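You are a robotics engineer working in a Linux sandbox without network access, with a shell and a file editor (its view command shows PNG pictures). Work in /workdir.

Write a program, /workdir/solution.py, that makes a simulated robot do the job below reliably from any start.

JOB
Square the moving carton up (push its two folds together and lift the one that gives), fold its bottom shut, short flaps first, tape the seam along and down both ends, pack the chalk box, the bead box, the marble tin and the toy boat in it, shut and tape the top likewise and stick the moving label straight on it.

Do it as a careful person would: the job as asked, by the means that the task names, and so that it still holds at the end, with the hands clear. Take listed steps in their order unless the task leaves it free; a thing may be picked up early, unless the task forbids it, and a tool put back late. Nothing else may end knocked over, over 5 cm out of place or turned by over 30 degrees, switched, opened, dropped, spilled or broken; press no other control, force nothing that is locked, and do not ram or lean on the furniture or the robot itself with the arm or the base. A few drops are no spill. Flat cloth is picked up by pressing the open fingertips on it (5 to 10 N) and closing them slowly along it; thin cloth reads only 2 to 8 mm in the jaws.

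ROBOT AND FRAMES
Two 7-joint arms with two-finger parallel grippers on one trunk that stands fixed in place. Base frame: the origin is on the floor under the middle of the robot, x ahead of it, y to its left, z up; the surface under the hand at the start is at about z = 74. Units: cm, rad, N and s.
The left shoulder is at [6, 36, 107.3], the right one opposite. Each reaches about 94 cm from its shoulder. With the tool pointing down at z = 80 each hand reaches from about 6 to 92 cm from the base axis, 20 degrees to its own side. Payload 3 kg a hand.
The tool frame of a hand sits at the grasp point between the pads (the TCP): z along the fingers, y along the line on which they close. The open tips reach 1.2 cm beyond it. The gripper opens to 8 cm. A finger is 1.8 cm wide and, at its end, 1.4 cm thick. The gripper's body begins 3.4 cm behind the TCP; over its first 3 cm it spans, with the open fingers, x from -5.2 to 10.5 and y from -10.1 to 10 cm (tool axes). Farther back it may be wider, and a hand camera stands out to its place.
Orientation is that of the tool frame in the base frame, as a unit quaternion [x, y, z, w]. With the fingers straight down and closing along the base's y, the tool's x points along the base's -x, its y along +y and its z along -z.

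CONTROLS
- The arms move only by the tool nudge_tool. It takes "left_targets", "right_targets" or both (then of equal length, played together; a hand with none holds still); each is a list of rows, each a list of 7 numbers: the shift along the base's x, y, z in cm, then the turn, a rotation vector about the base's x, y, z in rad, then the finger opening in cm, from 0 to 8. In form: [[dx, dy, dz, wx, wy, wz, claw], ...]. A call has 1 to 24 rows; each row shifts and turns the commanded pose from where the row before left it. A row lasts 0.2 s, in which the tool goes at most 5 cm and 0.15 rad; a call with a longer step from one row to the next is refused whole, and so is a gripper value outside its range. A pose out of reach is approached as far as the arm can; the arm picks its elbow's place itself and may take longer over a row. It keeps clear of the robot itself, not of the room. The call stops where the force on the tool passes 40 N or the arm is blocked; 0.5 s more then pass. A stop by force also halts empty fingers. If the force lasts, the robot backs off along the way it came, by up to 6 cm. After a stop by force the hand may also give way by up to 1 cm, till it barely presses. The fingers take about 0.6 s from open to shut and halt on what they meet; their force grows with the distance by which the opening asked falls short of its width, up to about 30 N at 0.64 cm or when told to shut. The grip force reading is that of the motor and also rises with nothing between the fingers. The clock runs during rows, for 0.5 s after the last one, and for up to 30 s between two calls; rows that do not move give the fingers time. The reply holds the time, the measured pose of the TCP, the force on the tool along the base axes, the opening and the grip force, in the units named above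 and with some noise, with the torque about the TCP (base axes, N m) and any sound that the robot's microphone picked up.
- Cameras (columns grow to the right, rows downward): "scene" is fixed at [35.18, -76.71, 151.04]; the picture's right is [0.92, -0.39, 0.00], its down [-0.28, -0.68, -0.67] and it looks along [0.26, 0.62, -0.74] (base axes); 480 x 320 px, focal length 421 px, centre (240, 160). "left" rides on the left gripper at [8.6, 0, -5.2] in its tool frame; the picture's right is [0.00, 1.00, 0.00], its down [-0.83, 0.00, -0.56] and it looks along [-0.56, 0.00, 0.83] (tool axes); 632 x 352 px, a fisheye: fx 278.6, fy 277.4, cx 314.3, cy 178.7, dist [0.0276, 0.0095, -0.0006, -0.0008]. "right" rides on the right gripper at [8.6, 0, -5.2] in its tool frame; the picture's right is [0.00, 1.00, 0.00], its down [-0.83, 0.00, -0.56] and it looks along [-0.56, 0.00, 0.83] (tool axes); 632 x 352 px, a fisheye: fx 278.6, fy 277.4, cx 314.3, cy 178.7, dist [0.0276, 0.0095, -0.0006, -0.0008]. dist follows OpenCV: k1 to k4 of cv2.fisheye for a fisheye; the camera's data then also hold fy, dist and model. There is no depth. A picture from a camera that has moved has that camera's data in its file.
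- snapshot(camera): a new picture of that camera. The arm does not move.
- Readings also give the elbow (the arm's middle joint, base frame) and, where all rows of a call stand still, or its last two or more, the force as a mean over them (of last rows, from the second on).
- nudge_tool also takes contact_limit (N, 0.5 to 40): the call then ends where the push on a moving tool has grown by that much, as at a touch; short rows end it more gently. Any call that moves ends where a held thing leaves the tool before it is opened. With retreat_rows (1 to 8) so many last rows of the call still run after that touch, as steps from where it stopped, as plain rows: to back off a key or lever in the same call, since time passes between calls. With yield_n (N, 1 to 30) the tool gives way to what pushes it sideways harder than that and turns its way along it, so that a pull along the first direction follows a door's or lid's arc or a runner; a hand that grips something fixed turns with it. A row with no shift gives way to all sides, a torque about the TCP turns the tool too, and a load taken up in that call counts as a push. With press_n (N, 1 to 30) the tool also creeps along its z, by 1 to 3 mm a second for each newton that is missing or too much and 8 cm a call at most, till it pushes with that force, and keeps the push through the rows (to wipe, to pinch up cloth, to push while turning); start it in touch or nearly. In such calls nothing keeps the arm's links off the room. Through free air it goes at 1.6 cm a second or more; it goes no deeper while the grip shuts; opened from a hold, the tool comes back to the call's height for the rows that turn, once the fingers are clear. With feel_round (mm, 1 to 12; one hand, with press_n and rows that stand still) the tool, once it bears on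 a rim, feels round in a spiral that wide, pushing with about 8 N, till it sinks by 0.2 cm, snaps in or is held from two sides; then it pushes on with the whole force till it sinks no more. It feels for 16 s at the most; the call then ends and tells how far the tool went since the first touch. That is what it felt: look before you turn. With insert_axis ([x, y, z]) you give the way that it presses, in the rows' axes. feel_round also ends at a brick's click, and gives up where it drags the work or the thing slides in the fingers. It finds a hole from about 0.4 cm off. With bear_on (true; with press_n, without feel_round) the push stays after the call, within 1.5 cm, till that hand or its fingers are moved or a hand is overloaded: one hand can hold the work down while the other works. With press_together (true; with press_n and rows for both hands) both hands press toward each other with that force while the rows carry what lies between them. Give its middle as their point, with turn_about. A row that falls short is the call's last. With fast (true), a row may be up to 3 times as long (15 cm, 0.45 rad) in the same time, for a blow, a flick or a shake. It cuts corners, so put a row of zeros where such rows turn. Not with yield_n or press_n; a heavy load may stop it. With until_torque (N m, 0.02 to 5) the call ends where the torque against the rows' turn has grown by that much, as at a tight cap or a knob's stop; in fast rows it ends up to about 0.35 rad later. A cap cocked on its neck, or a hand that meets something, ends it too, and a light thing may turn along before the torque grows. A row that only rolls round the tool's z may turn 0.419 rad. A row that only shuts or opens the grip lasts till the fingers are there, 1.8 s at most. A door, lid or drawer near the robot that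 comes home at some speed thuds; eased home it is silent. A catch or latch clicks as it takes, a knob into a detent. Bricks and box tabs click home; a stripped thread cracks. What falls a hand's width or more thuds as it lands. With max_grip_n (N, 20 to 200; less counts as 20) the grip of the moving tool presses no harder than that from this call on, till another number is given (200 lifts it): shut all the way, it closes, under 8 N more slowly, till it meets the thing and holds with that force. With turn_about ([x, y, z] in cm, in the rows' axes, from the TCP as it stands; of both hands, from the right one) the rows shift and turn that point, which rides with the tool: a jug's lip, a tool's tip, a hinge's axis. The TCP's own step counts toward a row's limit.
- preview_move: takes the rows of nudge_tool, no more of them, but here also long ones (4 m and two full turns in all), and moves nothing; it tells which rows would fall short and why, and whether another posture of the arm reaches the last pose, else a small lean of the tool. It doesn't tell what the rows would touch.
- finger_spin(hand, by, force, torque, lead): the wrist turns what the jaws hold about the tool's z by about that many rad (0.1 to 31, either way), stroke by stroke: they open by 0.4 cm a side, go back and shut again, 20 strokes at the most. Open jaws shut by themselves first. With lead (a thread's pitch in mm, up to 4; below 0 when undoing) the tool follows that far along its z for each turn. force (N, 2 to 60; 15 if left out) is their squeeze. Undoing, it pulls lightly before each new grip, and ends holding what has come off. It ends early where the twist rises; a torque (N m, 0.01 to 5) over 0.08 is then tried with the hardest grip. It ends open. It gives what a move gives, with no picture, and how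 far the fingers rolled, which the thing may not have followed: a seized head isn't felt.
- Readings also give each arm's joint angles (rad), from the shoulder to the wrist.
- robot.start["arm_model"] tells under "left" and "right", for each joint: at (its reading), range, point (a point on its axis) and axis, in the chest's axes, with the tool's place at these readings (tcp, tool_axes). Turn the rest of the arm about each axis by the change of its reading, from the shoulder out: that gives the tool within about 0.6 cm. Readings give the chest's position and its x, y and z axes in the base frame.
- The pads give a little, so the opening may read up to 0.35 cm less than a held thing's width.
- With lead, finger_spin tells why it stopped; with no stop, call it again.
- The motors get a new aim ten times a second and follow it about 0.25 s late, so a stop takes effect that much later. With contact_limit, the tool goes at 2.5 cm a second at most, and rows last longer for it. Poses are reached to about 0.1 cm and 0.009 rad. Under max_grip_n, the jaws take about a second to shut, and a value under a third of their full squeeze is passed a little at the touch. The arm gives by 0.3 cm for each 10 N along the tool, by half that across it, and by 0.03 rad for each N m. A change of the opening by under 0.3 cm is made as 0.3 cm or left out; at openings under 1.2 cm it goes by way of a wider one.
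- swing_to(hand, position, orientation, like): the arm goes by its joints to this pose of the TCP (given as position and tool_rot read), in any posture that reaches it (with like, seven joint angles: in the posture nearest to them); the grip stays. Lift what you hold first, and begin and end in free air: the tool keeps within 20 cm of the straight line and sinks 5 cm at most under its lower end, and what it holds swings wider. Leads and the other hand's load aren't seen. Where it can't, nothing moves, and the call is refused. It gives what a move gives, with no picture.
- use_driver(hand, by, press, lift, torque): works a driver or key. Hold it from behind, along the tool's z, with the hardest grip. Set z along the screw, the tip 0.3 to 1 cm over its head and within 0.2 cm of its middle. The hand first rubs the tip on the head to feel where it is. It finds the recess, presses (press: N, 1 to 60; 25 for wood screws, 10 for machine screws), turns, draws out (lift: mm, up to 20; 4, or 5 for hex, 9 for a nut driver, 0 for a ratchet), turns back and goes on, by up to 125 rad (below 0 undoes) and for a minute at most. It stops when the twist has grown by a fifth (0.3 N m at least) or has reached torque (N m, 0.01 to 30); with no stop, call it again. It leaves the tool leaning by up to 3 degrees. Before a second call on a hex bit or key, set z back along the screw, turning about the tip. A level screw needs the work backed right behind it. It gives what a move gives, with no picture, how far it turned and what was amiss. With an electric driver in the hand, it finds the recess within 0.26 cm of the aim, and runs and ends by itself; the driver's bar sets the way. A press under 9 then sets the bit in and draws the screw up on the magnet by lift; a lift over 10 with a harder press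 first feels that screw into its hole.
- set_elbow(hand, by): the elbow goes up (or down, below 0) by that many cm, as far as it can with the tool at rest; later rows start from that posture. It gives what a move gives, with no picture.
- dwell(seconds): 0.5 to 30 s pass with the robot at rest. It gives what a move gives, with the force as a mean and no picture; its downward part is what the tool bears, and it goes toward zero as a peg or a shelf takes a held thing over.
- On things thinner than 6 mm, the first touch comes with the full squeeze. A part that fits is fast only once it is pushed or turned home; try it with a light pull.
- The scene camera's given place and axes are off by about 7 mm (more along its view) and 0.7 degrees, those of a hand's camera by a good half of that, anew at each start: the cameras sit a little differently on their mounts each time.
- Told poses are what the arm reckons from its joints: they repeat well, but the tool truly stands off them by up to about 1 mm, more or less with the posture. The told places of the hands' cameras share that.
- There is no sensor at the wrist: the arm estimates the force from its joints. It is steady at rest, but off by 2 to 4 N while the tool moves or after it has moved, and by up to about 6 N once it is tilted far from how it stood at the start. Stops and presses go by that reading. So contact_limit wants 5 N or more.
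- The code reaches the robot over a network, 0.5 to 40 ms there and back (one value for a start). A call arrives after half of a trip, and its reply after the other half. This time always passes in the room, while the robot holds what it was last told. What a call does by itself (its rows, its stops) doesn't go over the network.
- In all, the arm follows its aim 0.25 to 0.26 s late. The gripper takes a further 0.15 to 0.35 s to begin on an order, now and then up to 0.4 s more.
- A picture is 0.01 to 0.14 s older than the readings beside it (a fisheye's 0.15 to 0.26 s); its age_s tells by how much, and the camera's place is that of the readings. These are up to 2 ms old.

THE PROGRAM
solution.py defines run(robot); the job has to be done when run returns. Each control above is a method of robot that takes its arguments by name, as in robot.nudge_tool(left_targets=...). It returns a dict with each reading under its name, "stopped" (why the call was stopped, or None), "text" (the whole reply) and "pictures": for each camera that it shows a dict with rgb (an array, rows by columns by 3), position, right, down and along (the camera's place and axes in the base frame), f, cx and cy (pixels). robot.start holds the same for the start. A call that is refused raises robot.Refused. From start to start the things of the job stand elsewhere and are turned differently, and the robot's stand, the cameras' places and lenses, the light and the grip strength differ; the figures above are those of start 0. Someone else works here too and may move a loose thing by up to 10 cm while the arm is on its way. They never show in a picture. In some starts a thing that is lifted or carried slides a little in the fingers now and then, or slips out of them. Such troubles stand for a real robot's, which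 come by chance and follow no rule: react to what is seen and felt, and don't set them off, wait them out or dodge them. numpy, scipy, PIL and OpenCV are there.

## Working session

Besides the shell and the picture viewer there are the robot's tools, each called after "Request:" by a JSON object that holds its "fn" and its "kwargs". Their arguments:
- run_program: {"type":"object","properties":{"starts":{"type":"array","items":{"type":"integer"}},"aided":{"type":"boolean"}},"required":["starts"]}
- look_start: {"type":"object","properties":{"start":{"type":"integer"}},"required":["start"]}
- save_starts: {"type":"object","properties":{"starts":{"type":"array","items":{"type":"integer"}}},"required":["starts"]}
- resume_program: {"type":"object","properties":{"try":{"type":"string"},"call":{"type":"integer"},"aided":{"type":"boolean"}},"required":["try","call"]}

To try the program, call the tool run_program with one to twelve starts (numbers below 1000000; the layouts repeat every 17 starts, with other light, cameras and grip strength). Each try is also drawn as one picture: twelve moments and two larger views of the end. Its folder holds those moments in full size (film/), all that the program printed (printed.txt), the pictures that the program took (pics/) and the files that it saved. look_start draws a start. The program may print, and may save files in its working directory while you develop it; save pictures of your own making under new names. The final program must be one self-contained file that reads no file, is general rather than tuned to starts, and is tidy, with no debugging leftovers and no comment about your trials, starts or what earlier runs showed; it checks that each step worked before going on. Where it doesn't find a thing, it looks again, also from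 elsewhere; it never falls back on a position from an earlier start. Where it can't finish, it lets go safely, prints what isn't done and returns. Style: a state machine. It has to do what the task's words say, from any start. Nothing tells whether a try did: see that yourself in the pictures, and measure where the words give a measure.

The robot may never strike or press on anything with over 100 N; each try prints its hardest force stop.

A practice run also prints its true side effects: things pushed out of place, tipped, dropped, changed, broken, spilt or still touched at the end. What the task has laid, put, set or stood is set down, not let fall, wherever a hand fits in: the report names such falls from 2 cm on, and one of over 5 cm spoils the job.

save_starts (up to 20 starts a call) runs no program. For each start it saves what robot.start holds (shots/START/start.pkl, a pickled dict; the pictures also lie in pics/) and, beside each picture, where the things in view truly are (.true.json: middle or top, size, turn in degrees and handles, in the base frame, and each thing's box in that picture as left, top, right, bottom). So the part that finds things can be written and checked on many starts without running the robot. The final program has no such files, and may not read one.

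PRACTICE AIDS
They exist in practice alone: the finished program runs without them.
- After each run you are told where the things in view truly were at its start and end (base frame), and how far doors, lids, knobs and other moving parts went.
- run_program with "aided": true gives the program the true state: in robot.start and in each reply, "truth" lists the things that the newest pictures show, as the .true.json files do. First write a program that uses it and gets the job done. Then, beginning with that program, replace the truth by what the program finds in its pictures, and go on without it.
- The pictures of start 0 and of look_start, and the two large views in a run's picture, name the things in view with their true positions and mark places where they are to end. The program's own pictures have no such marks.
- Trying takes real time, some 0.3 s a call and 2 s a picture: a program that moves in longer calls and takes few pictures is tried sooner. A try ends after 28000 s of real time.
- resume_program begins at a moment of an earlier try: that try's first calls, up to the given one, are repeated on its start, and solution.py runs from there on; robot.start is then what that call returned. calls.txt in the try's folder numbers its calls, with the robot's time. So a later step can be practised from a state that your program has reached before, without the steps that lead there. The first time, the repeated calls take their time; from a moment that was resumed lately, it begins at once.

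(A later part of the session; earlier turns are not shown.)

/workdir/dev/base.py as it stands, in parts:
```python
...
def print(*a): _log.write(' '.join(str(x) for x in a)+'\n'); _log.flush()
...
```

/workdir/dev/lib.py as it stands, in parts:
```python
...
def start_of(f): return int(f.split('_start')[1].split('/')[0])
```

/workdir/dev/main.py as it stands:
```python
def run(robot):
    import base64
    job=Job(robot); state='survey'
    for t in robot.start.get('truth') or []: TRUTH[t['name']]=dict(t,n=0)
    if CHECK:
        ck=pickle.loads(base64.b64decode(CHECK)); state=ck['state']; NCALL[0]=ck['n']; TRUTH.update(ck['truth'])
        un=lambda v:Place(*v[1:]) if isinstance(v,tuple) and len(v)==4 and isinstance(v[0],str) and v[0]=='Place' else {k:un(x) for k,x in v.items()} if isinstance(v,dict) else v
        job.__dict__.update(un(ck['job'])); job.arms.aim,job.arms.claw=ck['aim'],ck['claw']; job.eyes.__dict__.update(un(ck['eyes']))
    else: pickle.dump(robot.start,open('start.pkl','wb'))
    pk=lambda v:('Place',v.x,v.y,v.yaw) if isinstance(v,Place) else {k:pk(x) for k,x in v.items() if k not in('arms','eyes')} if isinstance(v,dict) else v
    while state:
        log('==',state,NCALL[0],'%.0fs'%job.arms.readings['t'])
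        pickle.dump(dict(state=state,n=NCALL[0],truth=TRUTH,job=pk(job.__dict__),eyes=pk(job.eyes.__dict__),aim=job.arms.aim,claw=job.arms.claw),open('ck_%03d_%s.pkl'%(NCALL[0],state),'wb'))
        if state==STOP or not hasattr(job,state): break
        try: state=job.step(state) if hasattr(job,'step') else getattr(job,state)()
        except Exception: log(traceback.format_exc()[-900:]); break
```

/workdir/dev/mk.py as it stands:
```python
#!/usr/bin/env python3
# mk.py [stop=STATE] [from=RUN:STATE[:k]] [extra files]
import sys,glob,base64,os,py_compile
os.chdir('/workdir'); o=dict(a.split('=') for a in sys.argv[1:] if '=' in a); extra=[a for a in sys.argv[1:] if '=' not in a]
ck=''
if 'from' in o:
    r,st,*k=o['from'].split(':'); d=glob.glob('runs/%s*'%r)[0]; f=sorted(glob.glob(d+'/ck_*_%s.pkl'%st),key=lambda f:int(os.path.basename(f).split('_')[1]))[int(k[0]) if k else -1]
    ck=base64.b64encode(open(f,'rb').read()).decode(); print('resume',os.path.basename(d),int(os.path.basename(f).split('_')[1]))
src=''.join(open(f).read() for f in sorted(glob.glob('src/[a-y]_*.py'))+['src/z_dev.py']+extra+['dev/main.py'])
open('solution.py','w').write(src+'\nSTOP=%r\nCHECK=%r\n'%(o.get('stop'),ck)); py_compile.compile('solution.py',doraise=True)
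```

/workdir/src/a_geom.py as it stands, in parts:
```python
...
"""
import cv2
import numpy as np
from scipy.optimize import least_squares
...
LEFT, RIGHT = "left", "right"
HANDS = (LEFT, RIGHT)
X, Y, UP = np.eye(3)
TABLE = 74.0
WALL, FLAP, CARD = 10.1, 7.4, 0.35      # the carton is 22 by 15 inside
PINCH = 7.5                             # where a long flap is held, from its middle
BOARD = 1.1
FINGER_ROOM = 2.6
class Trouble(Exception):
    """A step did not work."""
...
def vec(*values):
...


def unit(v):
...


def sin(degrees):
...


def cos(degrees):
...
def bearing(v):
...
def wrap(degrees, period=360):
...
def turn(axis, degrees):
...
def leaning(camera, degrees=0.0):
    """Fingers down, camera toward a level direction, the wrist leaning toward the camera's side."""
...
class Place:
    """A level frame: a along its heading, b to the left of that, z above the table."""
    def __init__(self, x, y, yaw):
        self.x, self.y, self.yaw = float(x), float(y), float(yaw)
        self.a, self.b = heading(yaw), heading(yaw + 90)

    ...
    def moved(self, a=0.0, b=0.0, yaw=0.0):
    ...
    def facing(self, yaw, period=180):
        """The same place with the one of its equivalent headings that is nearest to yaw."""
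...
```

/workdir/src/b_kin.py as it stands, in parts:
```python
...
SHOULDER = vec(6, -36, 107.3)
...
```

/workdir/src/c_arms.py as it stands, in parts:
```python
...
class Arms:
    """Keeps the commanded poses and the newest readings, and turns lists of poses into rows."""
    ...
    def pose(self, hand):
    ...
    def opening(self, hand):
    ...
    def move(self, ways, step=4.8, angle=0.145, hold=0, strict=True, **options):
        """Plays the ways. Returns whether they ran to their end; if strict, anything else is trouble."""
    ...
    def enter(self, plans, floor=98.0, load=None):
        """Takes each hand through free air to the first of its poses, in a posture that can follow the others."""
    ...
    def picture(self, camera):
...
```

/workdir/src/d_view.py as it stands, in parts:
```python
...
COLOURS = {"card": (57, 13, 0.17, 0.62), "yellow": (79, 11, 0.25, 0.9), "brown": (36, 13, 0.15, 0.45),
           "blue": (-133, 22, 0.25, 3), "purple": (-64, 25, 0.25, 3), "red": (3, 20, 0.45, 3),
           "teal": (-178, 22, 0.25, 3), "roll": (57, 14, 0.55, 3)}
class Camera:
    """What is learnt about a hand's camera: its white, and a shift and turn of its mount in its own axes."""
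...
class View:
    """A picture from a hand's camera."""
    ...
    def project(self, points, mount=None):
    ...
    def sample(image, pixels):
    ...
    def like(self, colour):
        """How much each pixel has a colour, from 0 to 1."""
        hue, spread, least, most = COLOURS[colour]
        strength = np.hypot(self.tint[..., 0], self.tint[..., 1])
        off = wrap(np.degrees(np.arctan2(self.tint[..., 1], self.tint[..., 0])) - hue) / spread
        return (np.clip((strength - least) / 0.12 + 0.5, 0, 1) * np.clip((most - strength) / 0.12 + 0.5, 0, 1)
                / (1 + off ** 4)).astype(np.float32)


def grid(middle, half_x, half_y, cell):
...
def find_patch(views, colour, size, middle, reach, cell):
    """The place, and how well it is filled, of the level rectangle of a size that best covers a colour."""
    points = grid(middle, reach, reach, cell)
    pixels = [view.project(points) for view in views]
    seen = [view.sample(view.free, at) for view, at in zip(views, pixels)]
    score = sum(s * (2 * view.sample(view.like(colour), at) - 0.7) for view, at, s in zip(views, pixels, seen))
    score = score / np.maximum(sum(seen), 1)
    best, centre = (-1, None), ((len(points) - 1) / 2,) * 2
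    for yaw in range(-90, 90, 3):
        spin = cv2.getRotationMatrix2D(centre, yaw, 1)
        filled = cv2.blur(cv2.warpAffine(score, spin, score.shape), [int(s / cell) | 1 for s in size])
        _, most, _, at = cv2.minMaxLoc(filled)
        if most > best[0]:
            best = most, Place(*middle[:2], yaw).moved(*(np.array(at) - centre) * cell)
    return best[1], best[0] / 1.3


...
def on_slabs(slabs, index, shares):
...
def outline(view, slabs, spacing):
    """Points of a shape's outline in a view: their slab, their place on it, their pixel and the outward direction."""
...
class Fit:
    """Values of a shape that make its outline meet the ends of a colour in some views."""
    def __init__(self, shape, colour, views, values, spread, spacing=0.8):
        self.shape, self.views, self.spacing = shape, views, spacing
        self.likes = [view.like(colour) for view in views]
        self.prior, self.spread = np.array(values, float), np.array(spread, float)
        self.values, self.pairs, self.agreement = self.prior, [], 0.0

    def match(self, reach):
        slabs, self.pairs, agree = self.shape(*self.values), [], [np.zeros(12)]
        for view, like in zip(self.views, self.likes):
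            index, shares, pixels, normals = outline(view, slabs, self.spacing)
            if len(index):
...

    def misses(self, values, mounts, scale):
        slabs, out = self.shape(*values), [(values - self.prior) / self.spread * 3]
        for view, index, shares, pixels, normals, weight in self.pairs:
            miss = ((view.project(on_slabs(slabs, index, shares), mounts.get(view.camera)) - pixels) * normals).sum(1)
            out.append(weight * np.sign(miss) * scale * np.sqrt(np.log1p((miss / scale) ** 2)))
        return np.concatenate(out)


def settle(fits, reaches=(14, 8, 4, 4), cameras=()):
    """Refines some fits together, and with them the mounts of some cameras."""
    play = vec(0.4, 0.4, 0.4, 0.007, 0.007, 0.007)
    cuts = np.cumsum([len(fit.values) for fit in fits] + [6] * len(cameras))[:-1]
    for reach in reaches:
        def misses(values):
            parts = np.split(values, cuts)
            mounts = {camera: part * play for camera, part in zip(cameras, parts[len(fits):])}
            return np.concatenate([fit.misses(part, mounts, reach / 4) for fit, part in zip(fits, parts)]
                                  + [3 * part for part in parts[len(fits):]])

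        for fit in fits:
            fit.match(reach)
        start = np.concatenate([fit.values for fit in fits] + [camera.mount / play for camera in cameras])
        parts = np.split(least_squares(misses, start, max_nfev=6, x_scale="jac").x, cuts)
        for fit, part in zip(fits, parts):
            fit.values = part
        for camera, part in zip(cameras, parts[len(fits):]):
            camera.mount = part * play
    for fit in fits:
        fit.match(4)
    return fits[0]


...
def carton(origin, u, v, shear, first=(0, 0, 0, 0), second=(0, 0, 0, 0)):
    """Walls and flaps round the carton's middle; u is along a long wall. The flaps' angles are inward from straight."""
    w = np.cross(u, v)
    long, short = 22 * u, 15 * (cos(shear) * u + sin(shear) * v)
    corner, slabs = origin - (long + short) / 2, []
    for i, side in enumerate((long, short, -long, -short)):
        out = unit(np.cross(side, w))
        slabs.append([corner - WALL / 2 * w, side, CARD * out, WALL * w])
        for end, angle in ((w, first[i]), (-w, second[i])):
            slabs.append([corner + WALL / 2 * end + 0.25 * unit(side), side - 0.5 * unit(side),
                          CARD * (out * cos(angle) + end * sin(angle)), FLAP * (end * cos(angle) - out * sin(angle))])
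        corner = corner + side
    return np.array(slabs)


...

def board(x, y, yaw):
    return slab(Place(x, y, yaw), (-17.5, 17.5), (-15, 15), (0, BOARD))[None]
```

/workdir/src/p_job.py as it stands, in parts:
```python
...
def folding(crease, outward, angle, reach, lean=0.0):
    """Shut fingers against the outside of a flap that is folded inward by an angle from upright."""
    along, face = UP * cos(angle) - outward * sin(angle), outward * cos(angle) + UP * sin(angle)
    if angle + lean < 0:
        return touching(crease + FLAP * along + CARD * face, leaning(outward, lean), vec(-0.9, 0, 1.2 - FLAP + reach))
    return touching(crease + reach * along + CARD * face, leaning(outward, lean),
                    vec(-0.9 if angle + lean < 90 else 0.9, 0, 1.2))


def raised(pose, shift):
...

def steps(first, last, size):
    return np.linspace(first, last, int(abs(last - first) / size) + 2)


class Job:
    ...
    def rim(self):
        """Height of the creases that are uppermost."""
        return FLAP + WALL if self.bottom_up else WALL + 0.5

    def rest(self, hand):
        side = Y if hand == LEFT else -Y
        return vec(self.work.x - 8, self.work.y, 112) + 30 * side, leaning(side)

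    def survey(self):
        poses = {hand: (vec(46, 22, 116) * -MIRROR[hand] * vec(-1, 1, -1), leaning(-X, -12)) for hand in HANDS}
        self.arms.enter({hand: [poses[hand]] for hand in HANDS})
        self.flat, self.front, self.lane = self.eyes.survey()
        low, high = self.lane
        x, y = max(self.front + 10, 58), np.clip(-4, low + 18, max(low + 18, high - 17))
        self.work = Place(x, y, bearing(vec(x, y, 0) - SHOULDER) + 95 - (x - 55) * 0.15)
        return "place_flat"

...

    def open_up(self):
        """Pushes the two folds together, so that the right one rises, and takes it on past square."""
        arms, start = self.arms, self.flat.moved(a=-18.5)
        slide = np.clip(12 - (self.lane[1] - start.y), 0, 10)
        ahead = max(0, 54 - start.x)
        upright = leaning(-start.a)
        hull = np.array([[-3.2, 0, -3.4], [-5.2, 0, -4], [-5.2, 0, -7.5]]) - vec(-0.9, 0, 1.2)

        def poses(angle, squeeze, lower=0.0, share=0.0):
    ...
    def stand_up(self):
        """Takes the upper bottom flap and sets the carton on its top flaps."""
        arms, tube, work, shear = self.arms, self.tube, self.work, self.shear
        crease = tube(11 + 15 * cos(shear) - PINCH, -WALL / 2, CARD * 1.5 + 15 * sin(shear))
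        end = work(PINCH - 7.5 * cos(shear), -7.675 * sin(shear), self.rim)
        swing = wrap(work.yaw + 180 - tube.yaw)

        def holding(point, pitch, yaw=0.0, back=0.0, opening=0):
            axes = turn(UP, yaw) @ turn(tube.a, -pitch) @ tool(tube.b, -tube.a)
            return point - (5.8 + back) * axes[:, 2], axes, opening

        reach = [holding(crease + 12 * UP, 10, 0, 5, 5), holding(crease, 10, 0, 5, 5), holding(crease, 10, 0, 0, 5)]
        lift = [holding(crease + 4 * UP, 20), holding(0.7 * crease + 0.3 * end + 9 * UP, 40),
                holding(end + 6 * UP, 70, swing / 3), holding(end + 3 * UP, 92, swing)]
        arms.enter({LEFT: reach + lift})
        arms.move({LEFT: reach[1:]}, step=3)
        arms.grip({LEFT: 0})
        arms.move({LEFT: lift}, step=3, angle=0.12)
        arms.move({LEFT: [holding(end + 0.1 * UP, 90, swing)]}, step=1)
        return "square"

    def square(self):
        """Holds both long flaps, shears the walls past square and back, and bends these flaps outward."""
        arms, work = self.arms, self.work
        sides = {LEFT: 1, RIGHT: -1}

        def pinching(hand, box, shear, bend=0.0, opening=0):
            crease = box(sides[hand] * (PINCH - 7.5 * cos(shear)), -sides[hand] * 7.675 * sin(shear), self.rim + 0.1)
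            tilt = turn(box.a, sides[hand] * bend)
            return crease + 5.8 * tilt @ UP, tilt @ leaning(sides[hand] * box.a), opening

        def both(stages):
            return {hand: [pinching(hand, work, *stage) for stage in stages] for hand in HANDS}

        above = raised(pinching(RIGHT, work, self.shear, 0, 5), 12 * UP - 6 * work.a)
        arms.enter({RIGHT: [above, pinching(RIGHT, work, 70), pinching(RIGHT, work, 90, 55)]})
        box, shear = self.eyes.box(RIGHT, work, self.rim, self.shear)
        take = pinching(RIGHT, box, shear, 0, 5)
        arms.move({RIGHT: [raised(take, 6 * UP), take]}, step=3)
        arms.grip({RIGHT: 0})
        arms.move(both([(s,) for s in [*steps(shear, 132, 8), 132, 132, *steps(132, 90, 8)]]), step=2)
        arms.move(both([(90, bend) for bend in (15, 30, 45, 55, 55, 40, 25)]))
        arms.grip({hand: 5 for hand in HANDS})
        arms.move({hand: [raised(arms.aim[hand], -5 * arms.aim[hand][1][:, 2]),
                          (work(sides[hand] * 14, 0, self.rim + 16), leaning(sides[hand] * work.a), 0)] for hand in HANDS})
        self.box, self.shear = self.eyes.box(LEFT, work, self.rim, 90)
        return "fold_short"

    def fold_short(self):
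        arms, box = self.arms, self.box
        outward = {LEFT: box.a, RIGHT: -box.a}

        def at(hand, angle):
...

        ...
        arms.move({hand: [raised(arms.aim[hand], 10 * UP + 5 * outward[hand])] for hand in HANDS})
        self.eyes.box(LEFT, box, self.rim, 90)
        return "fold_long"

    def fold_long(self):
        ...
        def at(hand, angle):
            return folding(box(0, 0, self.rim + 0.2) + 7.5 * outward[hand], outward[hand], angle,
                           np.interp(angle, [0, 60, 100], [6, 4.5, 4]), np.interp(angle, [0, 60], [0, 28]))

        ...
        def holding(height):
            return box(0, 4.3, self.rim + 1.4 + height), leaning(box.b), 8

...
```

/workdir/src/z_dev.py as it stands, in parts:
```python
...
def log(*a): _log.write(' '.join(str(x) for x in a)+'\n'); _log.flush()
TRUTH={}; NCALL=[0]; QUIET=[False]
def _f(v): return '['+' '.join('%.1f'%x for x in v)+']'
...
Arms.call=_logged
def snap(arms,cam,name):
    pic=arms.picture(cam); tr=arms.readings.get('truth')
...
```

```bash
cd /workdir; python3 - <<'E'
s=open('src/a_geom.py').read()
s=s.replace("WALL, FLAP, CARD = 10.1, 7.4, 0.35 ","WALL, FLAP, CARD = 10.1, 7.6, 0.35 ")
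open('src/a_geom.py','w').write(s)
s=open('src/d_view.py').read()
s=s.replace('''            slabs.append([corner + WALL / 2 * end + 0.25 * unit(side), side - 0.5 * unit(side),
                          CARD * (out * cos(angle) + end * sin(angle)), FLAP * (end * cos(angle) - out * sin(angle))])
''','''            thick = CARD * (out * cos(angle) + end * sin(angle))
            slabs.append([corner + (WALL * end + 0.5 * unit(side) + CARD * out - thick) / 2, side - 0.5 * unit(side),
                          thick, FLAP * (end * cos(angle) - out * sin(angle))])
''')
s=s.replace("play = vec(0.4, 0.4, 0.4, 0.007, 0.007, 0.007)","play = vec(0.27, 0.27, 0.27, 0.005, 0.005, 0.005)")
s=s.replace('''    score = sum(s * (2 * view.sample(view.like(colour), at) - 0.7) for view, at, s in zip(views, pixels, seen))
''','''    score = sum(s * view.sample(1.2 * view.like(colour) - 0.2 - 0.6 * view.like("white"), at)
                for view, at, s in zip(views, pixels, seen))
''').replace("return best[1], best[0] / 1.3","return best[1], best[0]")
s=s.replace('''        hue, spread, least, most = COLOURS[colour]
        strength = np.hypot(self.tint[..., 0], self.tint[..., 1])
''','''        strength = np.hypot(self.tint[..., 0], self.tint[..., 1])
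        if colour == "white":
            return np.clip((0.2 - strength) / 0.1, 0, 1) * np.clip((self.tint[..., 2] + 0.9) / 0.5, 0, 1)
        hue, spread, least, most = COLOURS[colour]
''')
s=s.replace('''    def misses(self, values, mounts, scale):''','''    def search(self, reach, swing):
        """Takes the first three values, a level place, to the best within a distance and an angle."""
        slabs, middle = self.shape(*self.values), vec(*self.values[:2], 0)
        shifts, yaws = grid(0 * UP, reach, reach, 0.8).reshape(-1, 1, 3), np.arange(-swing, swing + 1, 5)
        score = np.zeros((len(yaws), len(shifts)))
        for view, like in zip(self.views, self.likes):
            index, shares, _, normals = outline(view, slabs, 2 * self.spacing)
            for row, yaw in zip(score, yaws if len(index) else ()):
                pixels = view.project((on_slabs(slabs, index, shares) - middle) @ turn(UP, yaw).T + middle + shifts)
                step = view.sample(like, pixels - 7 * normals) - view.sample(like, pixels + 7 * normals)
                row += (step * view.sample(view.free, pixels)).sum(1)
        i, j = np.unravel_index(np.argmax(score), score.shape)
        self.prior = self.values = np.r_[self.values[:3] + vec(*shifts[j, 0, :2], yaws[i]), self.values[3:]]
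        return self

    def misses(self, values, mounts, scale):''')
s=s.replace('''        self.values, self.pairs, self.agreement = self.prior, [], 0.0
''','''        self.values, self.pairs, self.agreement = self.prior, [], 0.0

    @property
    def place(self):
        return Place(*self.values[:3])
''')
s=s.replace('''def board(''','''def standing_carton(bottom_up, x, y, yaw, shear, *flaps):
    """The upper flaps are in the order of their sides: b, -a, -b, a."""
    box = Place(x, y, yaw)
    middle = box(0, 0, RIM[bottom_up] - WALL / 2)
    return carton(middle, -box.a, -box.b, shear, flaps, [0 if bottom_up else 90] * 4)


def board(''')
open('src/d_view.py','w').write(s)
s=open('src/a_geom.py').read()
s=s.replace("PINCH = 7.5 ","RIM = {True: 17.7, False: 10.35}        # height of its upper creases, bottom up or not\nPINCH = 7.5 ")
s=s.replace("import cv2\n","from functools import partial\n\nimport cv2\n")
open('src/a_geom.py','w').write(s)

s=open('src/p_job.py').read()
a=s.index("    def survey"); b=s.index("    def open_up")
s=s[:a]+'''    def over_flat(self, place, height, spread=11):
        """Both hands on the flat carton's middle line, the fingertips at a height."""
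        return {hand: (place(-SIDE[hand] * spread, 0, height + 1.2), leaning(-place.a), 5) for hand in HANDS}

    def survey(self):
        arms = self.arms
        arms.enter({hand: [(vec(48, 22 * SIDE[hand], 116), leaning(-X, -12))] for hand in HANDS})
        flat = self.eyes.survey()
        arms.enter({hand: [self.over_flat(Place(flat.x - 3, flat.y, -90), 30, 17)[hand]] for hand in HANDS})
        self.flat, self.front, self.lane = self.eyes.calibrate()
        low, high = self.lane
        x, y = max(self.front + 10, 58), np.clip(-4, low + 18, max(low + 18, high - 17))
        self.work = Place(x, y, bearing(vec(x, y, 0) - SHOULDER) + 95 - (x - 55) * 0.15)
        return "place_flat"

    def place_flat(self):
        """Slides the flat carton to where a finger fits beside each fold; it may have to push the toys' board aside."""
        arms, flat, (low, high) = self.arms, self.flat, self.lane
        goal = Place(self.front + 5, low + 18.5 + np.clip((high - low - 37) / 2, FINGER_ROOM, 5), -90)
        swing, way = np.clip(wrap(goal.yaw - flat.yaw), -90, 90), [flat]
        if abs(swing) > 8:
            turning = Place(goal.x, max(goal.y, low + 23), flat.yaw)
            way += [turning.moved(yaw=angle) for angle in steps(0, swing, 8)]
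        if high - goal.y - 18.5 < FINGER_ROOM - 0.2:
            way += [goal, goal.moved(a=-FINGER_ROOM - 0.3)]
        way = together([self.over_flat(place, 0.65) for place in way + [goal]])
        arms.enter({hand: [raised(way[hand][0], 14 * UP), *way[hand]] for hand in HANDS})
        arms.move(together([self.over_flat(flat, 2)]))
        arms.move(together([self.over_flat(flat, 0.65)]), step=0.5)
        arms.move({hand: way[hand][1:] for hand in HANDS}, step=2, angle=0.1, hold=1)
        arms.move(together([self.over_flat(goal, 10), self.over_flat(goal, 24, 19)]))
        self.flat, self.lane = self.eyes.flat(goal)
        return "open_up"

'''+s[b:]
s=s.replace('''def steps(''','''def together(stages):
    return {hand: [stage[hand] for stage in stages] for hand in HANDS}


def steps(''')
s=s.replace("return FLAP + WALL if self.bottom_up else WALL + 0.5","return RIM[self.bottom_up]")
s=s.replace("side = Y if hand == LEFT else -Y","side = SIDE[hand] * Y").replace("        sides = {LEFT: 1, RIGHT: -1}\n","").replace("sides[hand]","SIDE[hand]")
s=s.replace("self.rim + 0.1)","self.rim - 0.1)").replace("self.rim + 0.2)","self.rim)").replace("self.rim + 1.4 + height","self.rim + 1.2 + height")
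s=s.replace("-7.675 * sin(shear), self.rim)","-7.675 * sin(shear), self.rim - 0.1)").replace("holding(end + 0.1 * UP, 90, swing)","holding(end + 0.15 * UP, 90, swing)")
s=s.replace("""        if angle + lean < 0:""","XX").replace("crease + FLAP * along + CARD * face, leaning(outward, lean), vec(-0.9, 0, 1.2 - FLAP + reach)","crease + 7.4 * along + CARD * face, leaning(outward, lean), vec(-0.9, 0, reach - 6.2)")
s=s.replace("self.eyes.box(RIGHT, work, self.rim, self.shear)","self.eyes.box([RIGHT], work, True, self.shear, (0, 0, 0, 0))")
s=s.replace("self.eyes.box(LEFT, work, self.rim, 90)","self.eyes.box(HANDS, work, True, 90, (-25, 0, -25, 0))")
s=s.replace("        self.eyes.box(LEFT, box, self.rim, 90)\n        return \"fold_long\"","        self.eyes.box(HANDS, box, self.bottom_up, 90, (-25, 69, -25, 69))\n        return \"fold_long\"")
s=s.replace("self.eyes.box(LEFT, box, self.rim, 90)","self.eyes.box([LEFT], box, self.bottom_up, 90, (45, 69, 45, 69))")
open('src/p_job.py','w').write(s)
s=open('src/a_geom.py').read()
s=s.replace("HANDS = (LEFT, RIGHT)\n","HANDS = (LEFT, RIGHT)\nSIDE = {LEFT: 1, RIGHT: -1}\n")
open('src/a_geom.py','w').write(s)
s=open('src/z_dev.py').read()
s=s[:s.index("def snap(")]+'''import sys
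def _pic(self,cam,_o=Arms.picture):
    pic=_o(self,cam); tr=self.readings.get('truth'); name='%03d_%s_%s'%(NCALL[0],STATE[0],cam[0])
    pickle.dump({'pic':pic,'truth':tr,'state':{k:v for k,v in self.readings.items() if k.startswith(('left','right','t'))and k!='truth'}},open(name+'.pkl','wb')); cv2.imwrite(name+'.png',pic['rgb'][:,:,::-1]); return pic
Arms.picture=_pic; STATE=['']
def tell(*keys):
    for n,t in TRUTH.items():
        if any(k in n for k in keys) and t['n']>=NCALL[0]-1: log('   T',n,{k:v for k,v in t.items() if k in('centre','top','yaw','tilt','now','handles')})
def angles():
    c=TRUTH.get('moving carton'); i=TRUTH.get('moving carton inside'); new=lambda t:t and t['n']>=NCALL[0]-1
    log('   A',' '.join('%s=%.0f'%(''.join(w[0] for w in n.split()[2:]),t['now']) for n,t in sorted(TRUTH.items()) if 'now' in t and new(t) and abs(t['now'])>1.5), new(c) and (c['centre'],c['yaw'],c['tilt']), new(i) and i['top'])
def _settle(fits,*a,_o=settle,**k):
    r=_o(fits,*a,**k); log('   fit',*['%s %.2f'%(_f(f.values),f.agreement) for f in fits]); return r
settle=_settle
def _wrapeyes(name):
    o=getattr(Eyes,name)
    def w(self,*a,**k):
        try: return o(self,*a,**k)
        finally: angles()
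    setattr(Eyes,name,w)
for _n in ('calibrate','flat','tube','box'): _wrapeyes(_n)
'''
open('src/z_dev.py','w').write(s)
s=open('dev/main.py').read()
s=s.replace("        log('==',state","        STATE[0]=state; log('==',state")
s=s.replace("job.eyes.__dict__.update(un(ck['eyes']))","[job.eyes.cameras[h].__dict__.update(ck['cams'][h]) for h in HANDS]; job.eyes.__dict__.update(un(ck['eyes']))")
s=s.replace("eyes=pk(job.eyes.__dict__)","cams={h:c.__dict__ for h,c in job.eyes.cameras.items()},eyes=pk({k:v for k,v in job.eyes.__dict__.items() if k not in('cameras','first','fits')})")
open('dev/main.py','w').write(s)
E
cat > src/e_eyes.py <<'E'


# ---------------------------------------------------------------- finding things

class Eyes:
    def __init__(self, arms):
        self.arms = arms
        self.cameras = {hand: Camera() for hand in HANDS}
        self.first, self.boards = [], {}

    def look(self, hands=HANDS):
        arms = self.arms
        return [View(self.cameras[hand], arms.picture(hand), arms.pose(hand), arms.opening(hand)) for hand in hands]

    def layout(self, views):
        """Fits of the flat carton and of both boards."""
        fits = []
        for shape, colour, size in ((flat_carton, "card", (37, 25)), (board, "yellow", (35, 30)),
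                                    (board, "brown", (35, 30))):
            place, filled = find_patch(views, colour, size, vec(65, 0, TABLE + 1), 72, 0.6)
            if filled < 0.15:
                raise Trouble("nothing %s is in view" % colour)
            fits.append(Fit(shape, colour, views, (place.x, place.y, place.yaw), (9, 9, 30), 1))
        settle(fits, (10, 6))
        return fits

    @staticmethod
    def by_slots(flat, views):
        """The flat carton's place, headed away from the fold that is nearer to its upper slots."""
        def darkness(place):
            points = np.array([[place(a - 3.5, side * b, 1) for a in np.arange(-2, 2.1, 0.2)]
                               for side in (-1, 1) for b in np.arange(6, 12, 0.5)])
            light = np.concatenate([view.sample(view.tint[..., 2], at)[view.sample(view.free, at).min(1) > 0.9]
                                    for view, at in ((view, view.project(points)) for view in views)])
            return np.mean(np.median(light, 1) - light.min(1)) if len(light) else 0.15

        return max((flat, flat.moved(yaw=180)), key=darkness).facing(-90, 360)

    def survey(self):
        self.first = self.look()
        return self.layout(self.first)[0].place

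    def calibrate(self):
        """Looks a second time with the hands turned, which shows how the cameras sit on their mounts."""
        views = self.first + self.look()
        fits = self.layout(views)
        settle(fits, (6, 4, 4), list(self.cameras.values()))
        if min(fit.agreement for fit in fits) < 0.55 or fits[0].agreement < 0.7:
            raise Trouble("the views of the table disagree")
        self.boards = {"yellow": fits[1].place, "brown": fits[2].place}
        return self.by_slots(fits[0].place, views), self.front(), self.lane()

    def front(self):
        return self.boards["brown"].x - 17.5

    def lane(self):
        """The free stretch of y between the near halves of the boards."""
        rim = np.array([(17.5 * a, 15 * b) for s in np.linspace(-1, 1, 40) for t in (-1, 1) for a, b in ((s, t), (t, s))])
        brown, yellow = (np.array([self.boards[name](*p) for p in rim]) for name in ("brown", "yellow"))
        return brown[brown[:, 0] < self.front() + 18, 1].max(), yellow[yellow[:, 0] < self.front() + 18, 1].min()

    @staticmethod
    def locate(what, shape, colour, views, values, spread, enough=0.6, spacing=0.8):
        """Fits a shape where it is expected or, failing that, somewhere round there."""
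        best = None
        for reach, swing in ((0, 0), (3, 10), (12, 40)):
            fit = Fit(shape, colour, views, values, spread, spacing)
            settle([fit.search(reach, swing) if reach else fit])
            best = fit if best is None or fit.agreement > best.agreement else best
            if best.agreement > enough + 0.15:
                break
        if best.agreement < enough:
            raise Trouble("the %s is not where it should be" % what)
        return best

    def flat(self, guess):
        views, yellow = self.look(), self.boards["yellow"]
        self.boards["yellow"] = self.locate("toys' board", board, "yellow", views, yellow.values, (3, 3, 5), 0.4).place
        return self.locate("carton", flat_carton, "card", views, guess.values, (9, 9, 30)).place, self.lane()

    def tube(self, fold):
        fit = self.locate("carton", lying_carton, "card", self.look([LEFT]), (*fold.values, 70), (5, 5, 10, 20))
        return fit.place, fit.values[3]

    def box(self, hands, guess, bottom_up, shear, flaps):
        fit = self.locate("carton", partial(standing_carton, bottom_up), "card", self.look(hands),
                          (*guess.values, shear, *flaps), (3, 3, 10, 10, 15, 15, 15, 15), 0.3)
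        return fit.place, fit.values[3]
E
python3 - <<'E'
s=open('/workdir/src/a_geom.py').read()
s=s.replace("        self.a, self.b = heading","        self.values = self.x, self.y, self.yaw\n        self.a, self.b = heading")
open('/workdir/src/a_geom.py','w').write(s)
E
cat > tmp/t.py <<'E'
exec(open('/workdir/dev/lib.py').read())
np.set_printoptions(precision=2)
for d in sorted(glob.glob('/workdir/runs/042*')):
    E=Eyes(None); V=[view(d+'/%s.pkl'%n,E.cameras) for n in ('l1','r1','l2','r2')]; T=layout(start_of(d+'/'))
    E.first=V[:2]; E.look=lambda:V[2:]; F,fr,lane=E.calibrate(); t=T['moving carton']; P=Place(*t['centre'][:2],t['yaw']).moved(7.5)
    print(start_of(d+'/'),np.array(F.values)-P.values,round(fr,1),np.array(lane),[round(find_patch(V[:2],c,s,vec(65,0,75),72,.6)[1],2) for c,s in (('card',(37,25)),('yellow',(35,30)),('brown',(35,30)))])
E
python3 tmp/t.py; dev/mk.py
```

```text
17 [-0.2   0.03 -0.14] 44.5 [-28.99  11.55] [0.9, 0.64, 0.42]
18 [ 0.16 -0.1  -0.07] 56.5 [-35.07   7.39] [0.84, 0.62, 0.32]
19 [-0.11  0.05  0.16] 38.0 [-22.35  23.53] [0.98, 0.62, 0.24]
20 [0.1  0.17 0.88] 46.1 [-13.44  27.21] [0.84, 0.6, 0.4]
21 [ 0.03 -0.09  0.37] 41.2 [-18.89  23.96] [0.95, 0.66, 0.34]
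23 [0.18 0.12 0.42] 50.2 [-26.43  17.06] [0.82, 0.63, 0.37]
24 [ 0.17 -0.04 -0.18] 34.4 [-25.13  16.84] [0.97, 0.63, 0.28]
25 [-0.1   0.15  0.16] 54.5 [-36.94  12.31] [0.82, 0.6, 0.32]
```

Request:
{"fn": "run_program", "kwargs": {"starts": [0,7,8,9], "aided": true}}

```text
start 0: the program ran to its end; ended at 128 s after 62 calls; force stops 0; side effects: none; picture: runs/044_start0/film.png
truly, at the start (base frame, cm): moving carton middle [61.4, -2.2, 74.2], turned -95.0 degrees; chalk box middle [51.7, 17.0, 76.4], turned -4.0 degrees; moving carton inside top [56.9, -1.8, 81.8], turned -95.0 degrees; bead box middle [72.8, 25.5, 76.8], turned -4.0 degrees; marble tin middle [62.6, 25.2, 76.8], turned -91.0 degrees; toy boat middle [67.3, 16.6, 77.0], turned -5.0 degrees; moving label middle [68.9, -52.4, 82.6], turned -91.0 degrees; small yellow play board middle [61.4, 26.6, 74.5], turned -91.0 degrees; moving carton back bottom flap middle [51.1, -16.3, 75.1], turned to 0.0 degrees (shut 90.0, open 0.0); moving carton back wall middle [60.0, -17.1, 75.1], turned to 178.0 degrees (shut 90.0, open 0.0); moving carton right bottom flap middle [51.2, -19.8, 74.4], turned to -0.0 degrees (shut 90.0, open 0.0); moving carton right wall middle [59.6, -20.7, 74.4], turned to 2.0 degrees (shut 90.0, open 0.0); moving carton front bottom flap middle [52.5, -1.4, 74.2], turned to 0.0 degrees (shut 90.0, open 0.0); moving carton back top flap middle [68.8, -18.0, 75.1], turned to 0.0 degrees (shut 90.0, open 0.0); moving carton left bottom flap middle [53.3, 2.1, 74.8], turned to 0.0 degrees (shut 90.0, open 0.0); moving carton left wall middle [61.7, 1.3, 74.8], turned to 2.0 degrees (shut 90.0, open 0.0)
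truly, at the end (base frame, cm): moving carton middle [50.3, -8.1, 86.6], turned -54.0 degrees; chalk box middle [51.3, 23.5, 76.4], turned 8.0 degrees; moving carton inside top [56.5, -3.5, 91.1], turned -54.0 degrees; bead box middle [73.0, 26.5, 76.8], turned -5.0 degrees; marble tin middle [62.8, 26.4, 76.8], turned -92.0 degrees; toy boat middle [67.3, 17.7, 77.0], turned -6.0 degrees; moving label middle [68.9, -52.4, 82.6], turned -91.0 degrees; moving carton front bottom flap middle [52.4, -6.5, 94.5], turned to 42.2 degrees (shut 90.0, open 0.0); moving carton left bottom flap middle [52.2, 2.1, 91.4], turned to 88.5 degrees (shut 90.0, open 0.0); moving carton back bottom flap middle [60.9, -1.1, 94.4], turned to 45.2 degrees (shut 90.0, open 0.0); moving carton left wall middle [50.1, 5.3, 86.6], turned to 87.5 degrees (shut 90.0, open 0.0); moving carton right bottom flap middle [61.2, -9.6, 91.4], turned to 88.6 degrees (shut 90.0, open 0.0); moving carton back wall middle [63.0, 0.5, 86.6], turned to 92.5 degrees (shut 90.0, open 0.0); moving carton right wall middle [63.3, -12.8, 86.6], turned to 87.5 degrees (shut 90.0, open 0.0); moving carton left top flap middle [50.1, 5.3, 78.2], turned to 0.0 degrees (shut 90.0, open 0.0); moving carton front top flap middle [50.4, -8.0, 77.8], turned to 1.0 degrees (shut 90.0, open 0.0)
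truly, parts that move: moving carton back bottom flap turns from 90 (shut) to 0 (open) degrees: 0 at the start, -24.9 to 83.4 on the way, 45.2 at the end; moving carton back wall turns from 90 (shut) to 0 (open) degrees: 178 at the start, 88.1 to 178 on the way, 92.5 at the end; moving carton right bottom flap turns from 90 (shut) to 0 (open) degrees: -0 at the start, -1.5 to 91.5 on the way, 88.6 at the end; moving carton right wall turns from 90 (shut) to 0 (open) degrees: 2 at the start, 2 to 91.9 on the way, 87.5 at the end; moving carton front bottom flap turns from 90 (shut) to 0 (open) degrees: 0 at the start, -25.7 to 85.7 on the way, 42.2 at the end; moving carton back top flap turns from 90 (shut) to 0 (open) degrees: 0 at the start, -0.8 to 10.9 on the way, 1.3 at the end; moving carton left bottom flap turns from 90 (shut) to 0 (open) degrees: 0 at the start, 0 to 90.9 on the way, 88.5 at the end; moving carton left wall turns from 90 (shut) to 0 (open) degrees: 2 at the start, 2 to 91.9 on the way, 87.5 at the end

start 7: the program ran to its end; ended at 40 s after 22 calls; force stops 1, the hardest at 40 N; side effects: none; picture: runs/044_start7/film.png
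truly, at the start (base frame, cm): moving carton middle [47.8, 3.0, 74.2], turned -80.0 degrees; chalk box middle [63.7, 28.8, 76.4], turned 96.0 degrees; moving carton inside top [43.4, 2.3, 81.8], turned -80.0 degrees; bead box middle [51.7, 48.1, 76.8], turned 96.0 degrees; marble tin middle [53.7, 38.1, 76.8], turned 9.0 degrees; toy boat middle [61.4, 44.2, 77.0], turned 95.0 degrees; moving label middle [59.0, -47.7, 82.6], turned -88.0 degrees; small yellow play board middle [52.6, 36.6, 74.5], turned 9.0 degrees; moving carton back top flap middle [59.1, -10.2, 75.1], turned to 0.0 degrees (shut 90.0, open 0.0); moving carton leaflet middle [82.3, 5.7, 87.3], turned -92.0 degrees; moving carton back wall middle [50.4, -11.7, 75.1], turned to 178.0 degrees (shut 90.0, open 0.0); red tape gun middle [51.4, -31.6, 78.0], turned 2.0 degrees; moving carton left wall middle [47.2, 6.5, 74.8], turned to 2.0 degrees (shut 90.0, open 0.0); moving carton left bottom flap middle [38.9, 5.0, 74.8], turned to 0.0 degrees (shut 90.0, open 0.0); moving carton left top flap middle [55.6, 7.9, 74.8], turned to 0.0 degrees (shut 90.0, open 0.0); moving carton front top flap middle [56.6, 4.5, 74.2], turned to 0.0 degrees (shut 90.0, open 0.0)
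truly, at the end (base frame, cm): moving carton middle [39.5, 3.7, 74.2], turned -90.0 degrees; chalk box middle [63.7, 28.8, 76.4], turned 96.0 degrees; moving carton inside top [35.1, 3.7, 81.8], turned -90.0 degrees; bead box middle [51.7, 48.1, 76.8], turned 96.0 degrees; marble tin middle [53.7, 38.1, 76.8], turned 9.0 degrees; toy boat middle [61.4, 44.2, 77.0], turned 95.0 degrees; moving label middle [59.0, -47.7, 82.6], turned -88.0 degrees; moving carton left wall middle [39.5, 7.2, 74.8], turned to 2.0 degrees (shut 90.0, open 0.0); moving carton left bottom flap middle [31.0, 7.2, 74.8], turned to 0.0 degrees (shut 90.0, open 0.0); moving carton back wall middle [39.5, -11.3, 75.1], turned to 178.0 degrees (shut 90.0, open 0.0); moving carton left top flap middle [48.0, 7.2, 74.8], turned to 0.0 degrees (shut 90.0, open 0.0); moving carton front bottom flap middle [30.6, 3.7, 74.2], turned to 0.2 degrees (shut 90.0, open 0.0); moving carton back bottom flap middle [30.6, -11.3, 75.1], turned to 0.0 degrees (shut 90.0, open 0.0); moving carton back top flap middle [48.3, -11.3, 75.1], turned to 0.0 degrees (shut 90.0, open 0.0); moving carton front top flap middle [48.4, 3.6, 74.2], turned to 0.1 degrees (shut 90.0, open 0.0); red tape gun middle [51.4, -31.6, 78.0], turned 2.0 degrees
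truly, parts that move: moving carton back top flap turns from 90 (shut) to 0 (open) degrees: 0 at the start, 0 to 0 on the way, 0 at the end; moving carton back wall turns from 90 (shut) to 0 (open) degrees: 178 at the start, 178 to 178 on the way, 178 at the end; moving carton left wall turns from 90 (shut) to 0 (open) degrees: 2 at the start, 2 to 2 on the way, 2 at the end; moving carton left bottom flap turns from 90 (shut) to 0 (open) degrees: 0 at the start, 0 to 0 on the way, 0 at the end; moving carton left top flap turns from 90 (shut) to 0 (open) degrees: 0 at the start, 0 to 0 on the way, 0 at the end; moving carton front top flap turns from 90 (shut) to 0 (open) degrees: 0 at the start, 0 to 0.1 on the way, 0.1 at the end; moving carton back bottom flap turns from 90 (shut) to 0 (open) degrees: 0 at the start, 0 to 0 on the way, 0 at the end; moving carton front bottom flap turns from 90 (shut) to 0 (open) degrees: 0 at the start, 0 to 0.2 on the way, 0.2 at the end

start 8: the program ran to its end; ended at 75 s after 37 calls; force stops 0; side effects: carton back bottom is still touched; picture: runs/044_start8/film.png
truly, at the start (base frame, cm): moving carton middle [71.0, -7.5, 74.2], turned -90.0 degrees; chalk box middle [83.8, 19.6, 76.4], turned 84.0 degrees; moving carton inside top [66.5, -7.5, 81.8], turned -90.0 degrees; bead box middle [76.2, 41.0, 76.8], turned 84.0 degrees; marble tin middle [76.1, 30.8, 76.8], turned -3.0 degrees; toy boat middle [84.9, 35.1, 77.0], turned 83.0 degrees; moving label middle [79.0, -59.8, 82.6], turned -90.0 degrees; moving carton back bottom flap middle [62.1, -22.5, 75.1], turned to 0.0 degrees (shut 90.0, open 0.0); moving carton back wall middle [71.0, -22.5, 75.1], turned to 178.0 degrees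 (shut 90.0, open 0.0); small yellow play board middle [74.6, 29.6, 74.5], turned -3.0 degrees; moving carton front bottom flap middle [62.1, -7.5, 74.2], turned to 0.0 degrees (shut 90.0, open 0.0); moving carton left bottom flap middle [62.5, -4.0, 74.8], turned to 0.0 degrees (shut 90.0, open 0.0); moving carton left wall middle [71.0, -4.0, 74.8], turned to 2.0 degrees (shut 90.0, open 0.0); moving carton back top flap middle [79.9, -22.5, 75.1], turned to 0.0 degrees (shut 90.0, open 0.0); moving carton front top flap middle [79.9, -7.5, 74.2], turned to 0.0 degrees (shut 90.0, open 0.0); moving carton left top flap middle [79.5, -4.0, 74.8], turned to 0.0 degrees (shut 90.0, open 0.0)
truly, at the end (base frame, cm): moving carton middle [55.9, -5.8, 86.8], turned -58.0 degrees; chalk box middle [83.8, 19.6, 76.4], turned 84.0 degrees; moving carton inside top [62.3, -1.7, 91.4], turned -58.0 degrees; bead box middle [76.2, 41.0, 76.8], turned 84.0 degrees; marble tin middle [76.1, 30.8, 76.8], turned -3.0 degrees; toy boat middle [84.9, 35.1, 77.0], turned 83.0 degrees; moving label middle [79.0, -59.8, 82.6], turned -90.0 degrees; moving carton back bottom flap middle [71.0, -6.4, 96.0], turned to -0.4 degrees (shut 90.0, open 0.0); moving carton left bottom flap middle [57.6, 3.5, 95.2], turned to 0.0 degrees (shut 90.0, open 0.0); moving carton back wall middle [71.1, -6.6, 87.1], turned to 125.4 degrees (shut 90.0, open 0.0); moving carton right bottom flap middle [69.1, -15.6, 95.8], turned to 0.2 degrees (shut 90.0, open 0.0); moving carton front bottom flap middle [55.7, -5.7, 95.7], turned to 0.1 degrees (shut 90.0, open 0.0); moving carton left wall middle [57.7, 3.3, 86.7], turned to 54.6 degrees (shut 90.0, open 0.0); moving carton right wall middle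 [69.3, -15.7, 87.3], turned to 54.6 degrees (shut 90.0, open 0.0); moving carton back top flap middle [71.3, -6.7, 78.3], turned to 0.0 degrees (shut 90.0, open 0.0); moving carton left top flap middle [57.9, 3.2, 78.2], turned to 0.0 degrees (shut 90.0, open 0.0)
truly, parts that move: moving carton back bottom flap turns from 90 (shut) to 0 (open) degrees: 0 at the start, -7.5 to 0 on the way, -0.4 at the end; moving carton back wall turns from 90 (shut) to 0 (open) degrees: 178 at the start, 87.2 to 178 on the way, 125.4 at the end; moving carton front bottom flap turns from 90 (shut) to 0 (open) degrees: 0 at the start, 0 to 0.2 on the way, 0.1 at the end; moving carton left bottom flap turns from 90 (shut) to 0 (open) degrees: 0 at the start, 0 to 0 on the way, 0 at the end; moving carton left wall turns from 90 (shut) to 0 (open) degrees: 2 at the start, 2 to 92.8 on the way, 54.6 at the end; moving carton back top flap turns from 90 (shut) to 0 (open) degrees: 0 at the start, 0 to 0 on the way, 0 at the end; moving carton front top flap turns from 90 (shut) to 0 (open) degrees: 0 at the start, 0 to 1.9 on the way, 1.1 at the end; moving carton left top flap turns from 90 (shut) to 0 (open) degrees: 0 at the start, 0 to 0 on the way, 0 at the end

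start 9: the program ran to its end; ended at 29 s after 14 calls; force stops 0; side effects: none; picture: runs/044_start9/film.png
truly, at the start (base frame, cm): moving carton middle [51.9, -3.7, 74.2], turned -13.0 degrees; chalk box middle [47.4, 18.8, 76.4], turned -3.0 degrees; moving carton inside top [50.9, -8.1, 81.8], turned -13.0 degrees; bead box middle [68.4, 27.4, 76.8], turned -3.0 degrees; marble tin middle [58.2, 27.1, 76.8], turned -90.0 degrees; toy boat middle [63.0, 18.4, 77.0], turned -4.0 degrees; moving label middle [67.0, -53.0, 82.6], turned -89.0 degrees; moving carton left bottom flap middle [46.6, -11.2, 74.8], turned to 0.0 degrees (shut 90.0, open 0.0); moving carton front bottom flap middle [49.9, -12.4, 74.2], turned to 0.0 degrees (shut 90.0, open 0.0); moving carton left wall middle [48.5, -2.9, 74.8], turned to 2.0 degrees (shut 90.0, open 0.0); moving carton back bottom flap middle [64.5, -15.8, 75.1], turned to 0.0 degrees (shut 90.0, open 0.0); moving carton back wall middle [66.5, -7.1, 75.1], turned to 178.0 degrees (shut 90.0, open 0.0); moving carton left top flap middle [50.4, 5.3, 74.8], turned to 0.0 degrees (shut 90.0, open 0.0); red tape gun middle [59.7, -36.7, 78.0], turned 1.0 degrees; moving carton front top flap middle [53.9, 4.9, 74.2], turned to 0.0 degrees (shut 90.0, open 0.0); small yellow play board middle [56.9, 28.5, 74.5], turned -90.0 degrees
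truly, at the end (base frame, cm): chalk box middle [47.4, 18.8, 76.4], turned -3.0 degrees; moving carton inside top [50.9, -8.1, 81.8], turned -13.0 degrees; bead box middle [68.4, 27.4, 76.8], turned -3.0 degrees; marble tin middle [58.2, 27.1, 76.8], turned -90.0 degrees; toy boat middle [63.0, 18.4, 77.0], turned -4.0 degrees; moving label middle [67.0, -53.0, 82.6], turned -89.0 degrees; moving carton back wall middle [66.5, -7.1, 75.1], turned to 178.0 degrees (shut 90.0, open 0.0); moving carton back bottom flap middle [64.5, -15.8, 75.1], turned to 0.0 degrees (shut 90.0, open 0.0); moving carton back top flap middle [68.5, 1.5, 75.1], turned to 0.0 degrees (shut 90.0, open 0.0); moving carton left top flap middle [50.4, 5.3, 74.8], turned to 0.0 degrees (shut 90.0, open 0.0); moving carton left wall middle [48.5, -2.9, 74.8], turned to 2.0 degrees (shut 90.0, open 0.0); moving carton front top flap middle [53.9, 4.9, 74.2], turned to 0.0 degrees (shut 90.0, open 0.0); moving carton left bottom flap middle [46.6, -11.2, 74.8], turned to 0.0 degrees (shut 90.0, open 0.0); moving carton front bottom flap middle [49.9, -12.4, 74.2], turned to 0.0 degrees (shut 90.0, open 0.0); moving carton leaflet middle [94.8, 1.4, 87.3], turned -88.0 degrees; red tape gun middle [59.7, -36.7, 78.0], turned 1.0 degrees
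truly, parts that move: moving carton left bottom flap turns from 90 (shut) to 0 (open) degrees: 0 at the start, 0 to 0 on the way, 0 at the end; moving carton front bottom flap turns from 90 (shut) to 0 (open) degrees: 0 at the start, 0 to 0 on the way, 0 at the end; moving carton left wall turns from 90 (shut) to 0 (open) degrees: 2 at the start, 2 to 2 on the way, 2 at the end; moving carton back bottom flap turns from 90 (shut) to 0 (open) degrees: 0 at the start, 0 to 0 on the way, 0 at the end; moving carton back wall turns from 90 (shut) to 0 (open) degrees: 178 at the start, 178 to 178 on the way, 178 at the end; moving carton left top flap turns from 90 (shut) to 0 (open) degrees: 0 at the start, 0 to 0 on the way, 0 at the end; moving carton front top flap turns from 90 (shut) to 0 (open) degrees: 0 at the start, 0 to 0 on the way, 0 at the end; moving carton back top flap turns from 90 (shut) to 0 (open) degrees: 0 at the start, 0 to 0 on the way, 0 at the end
```

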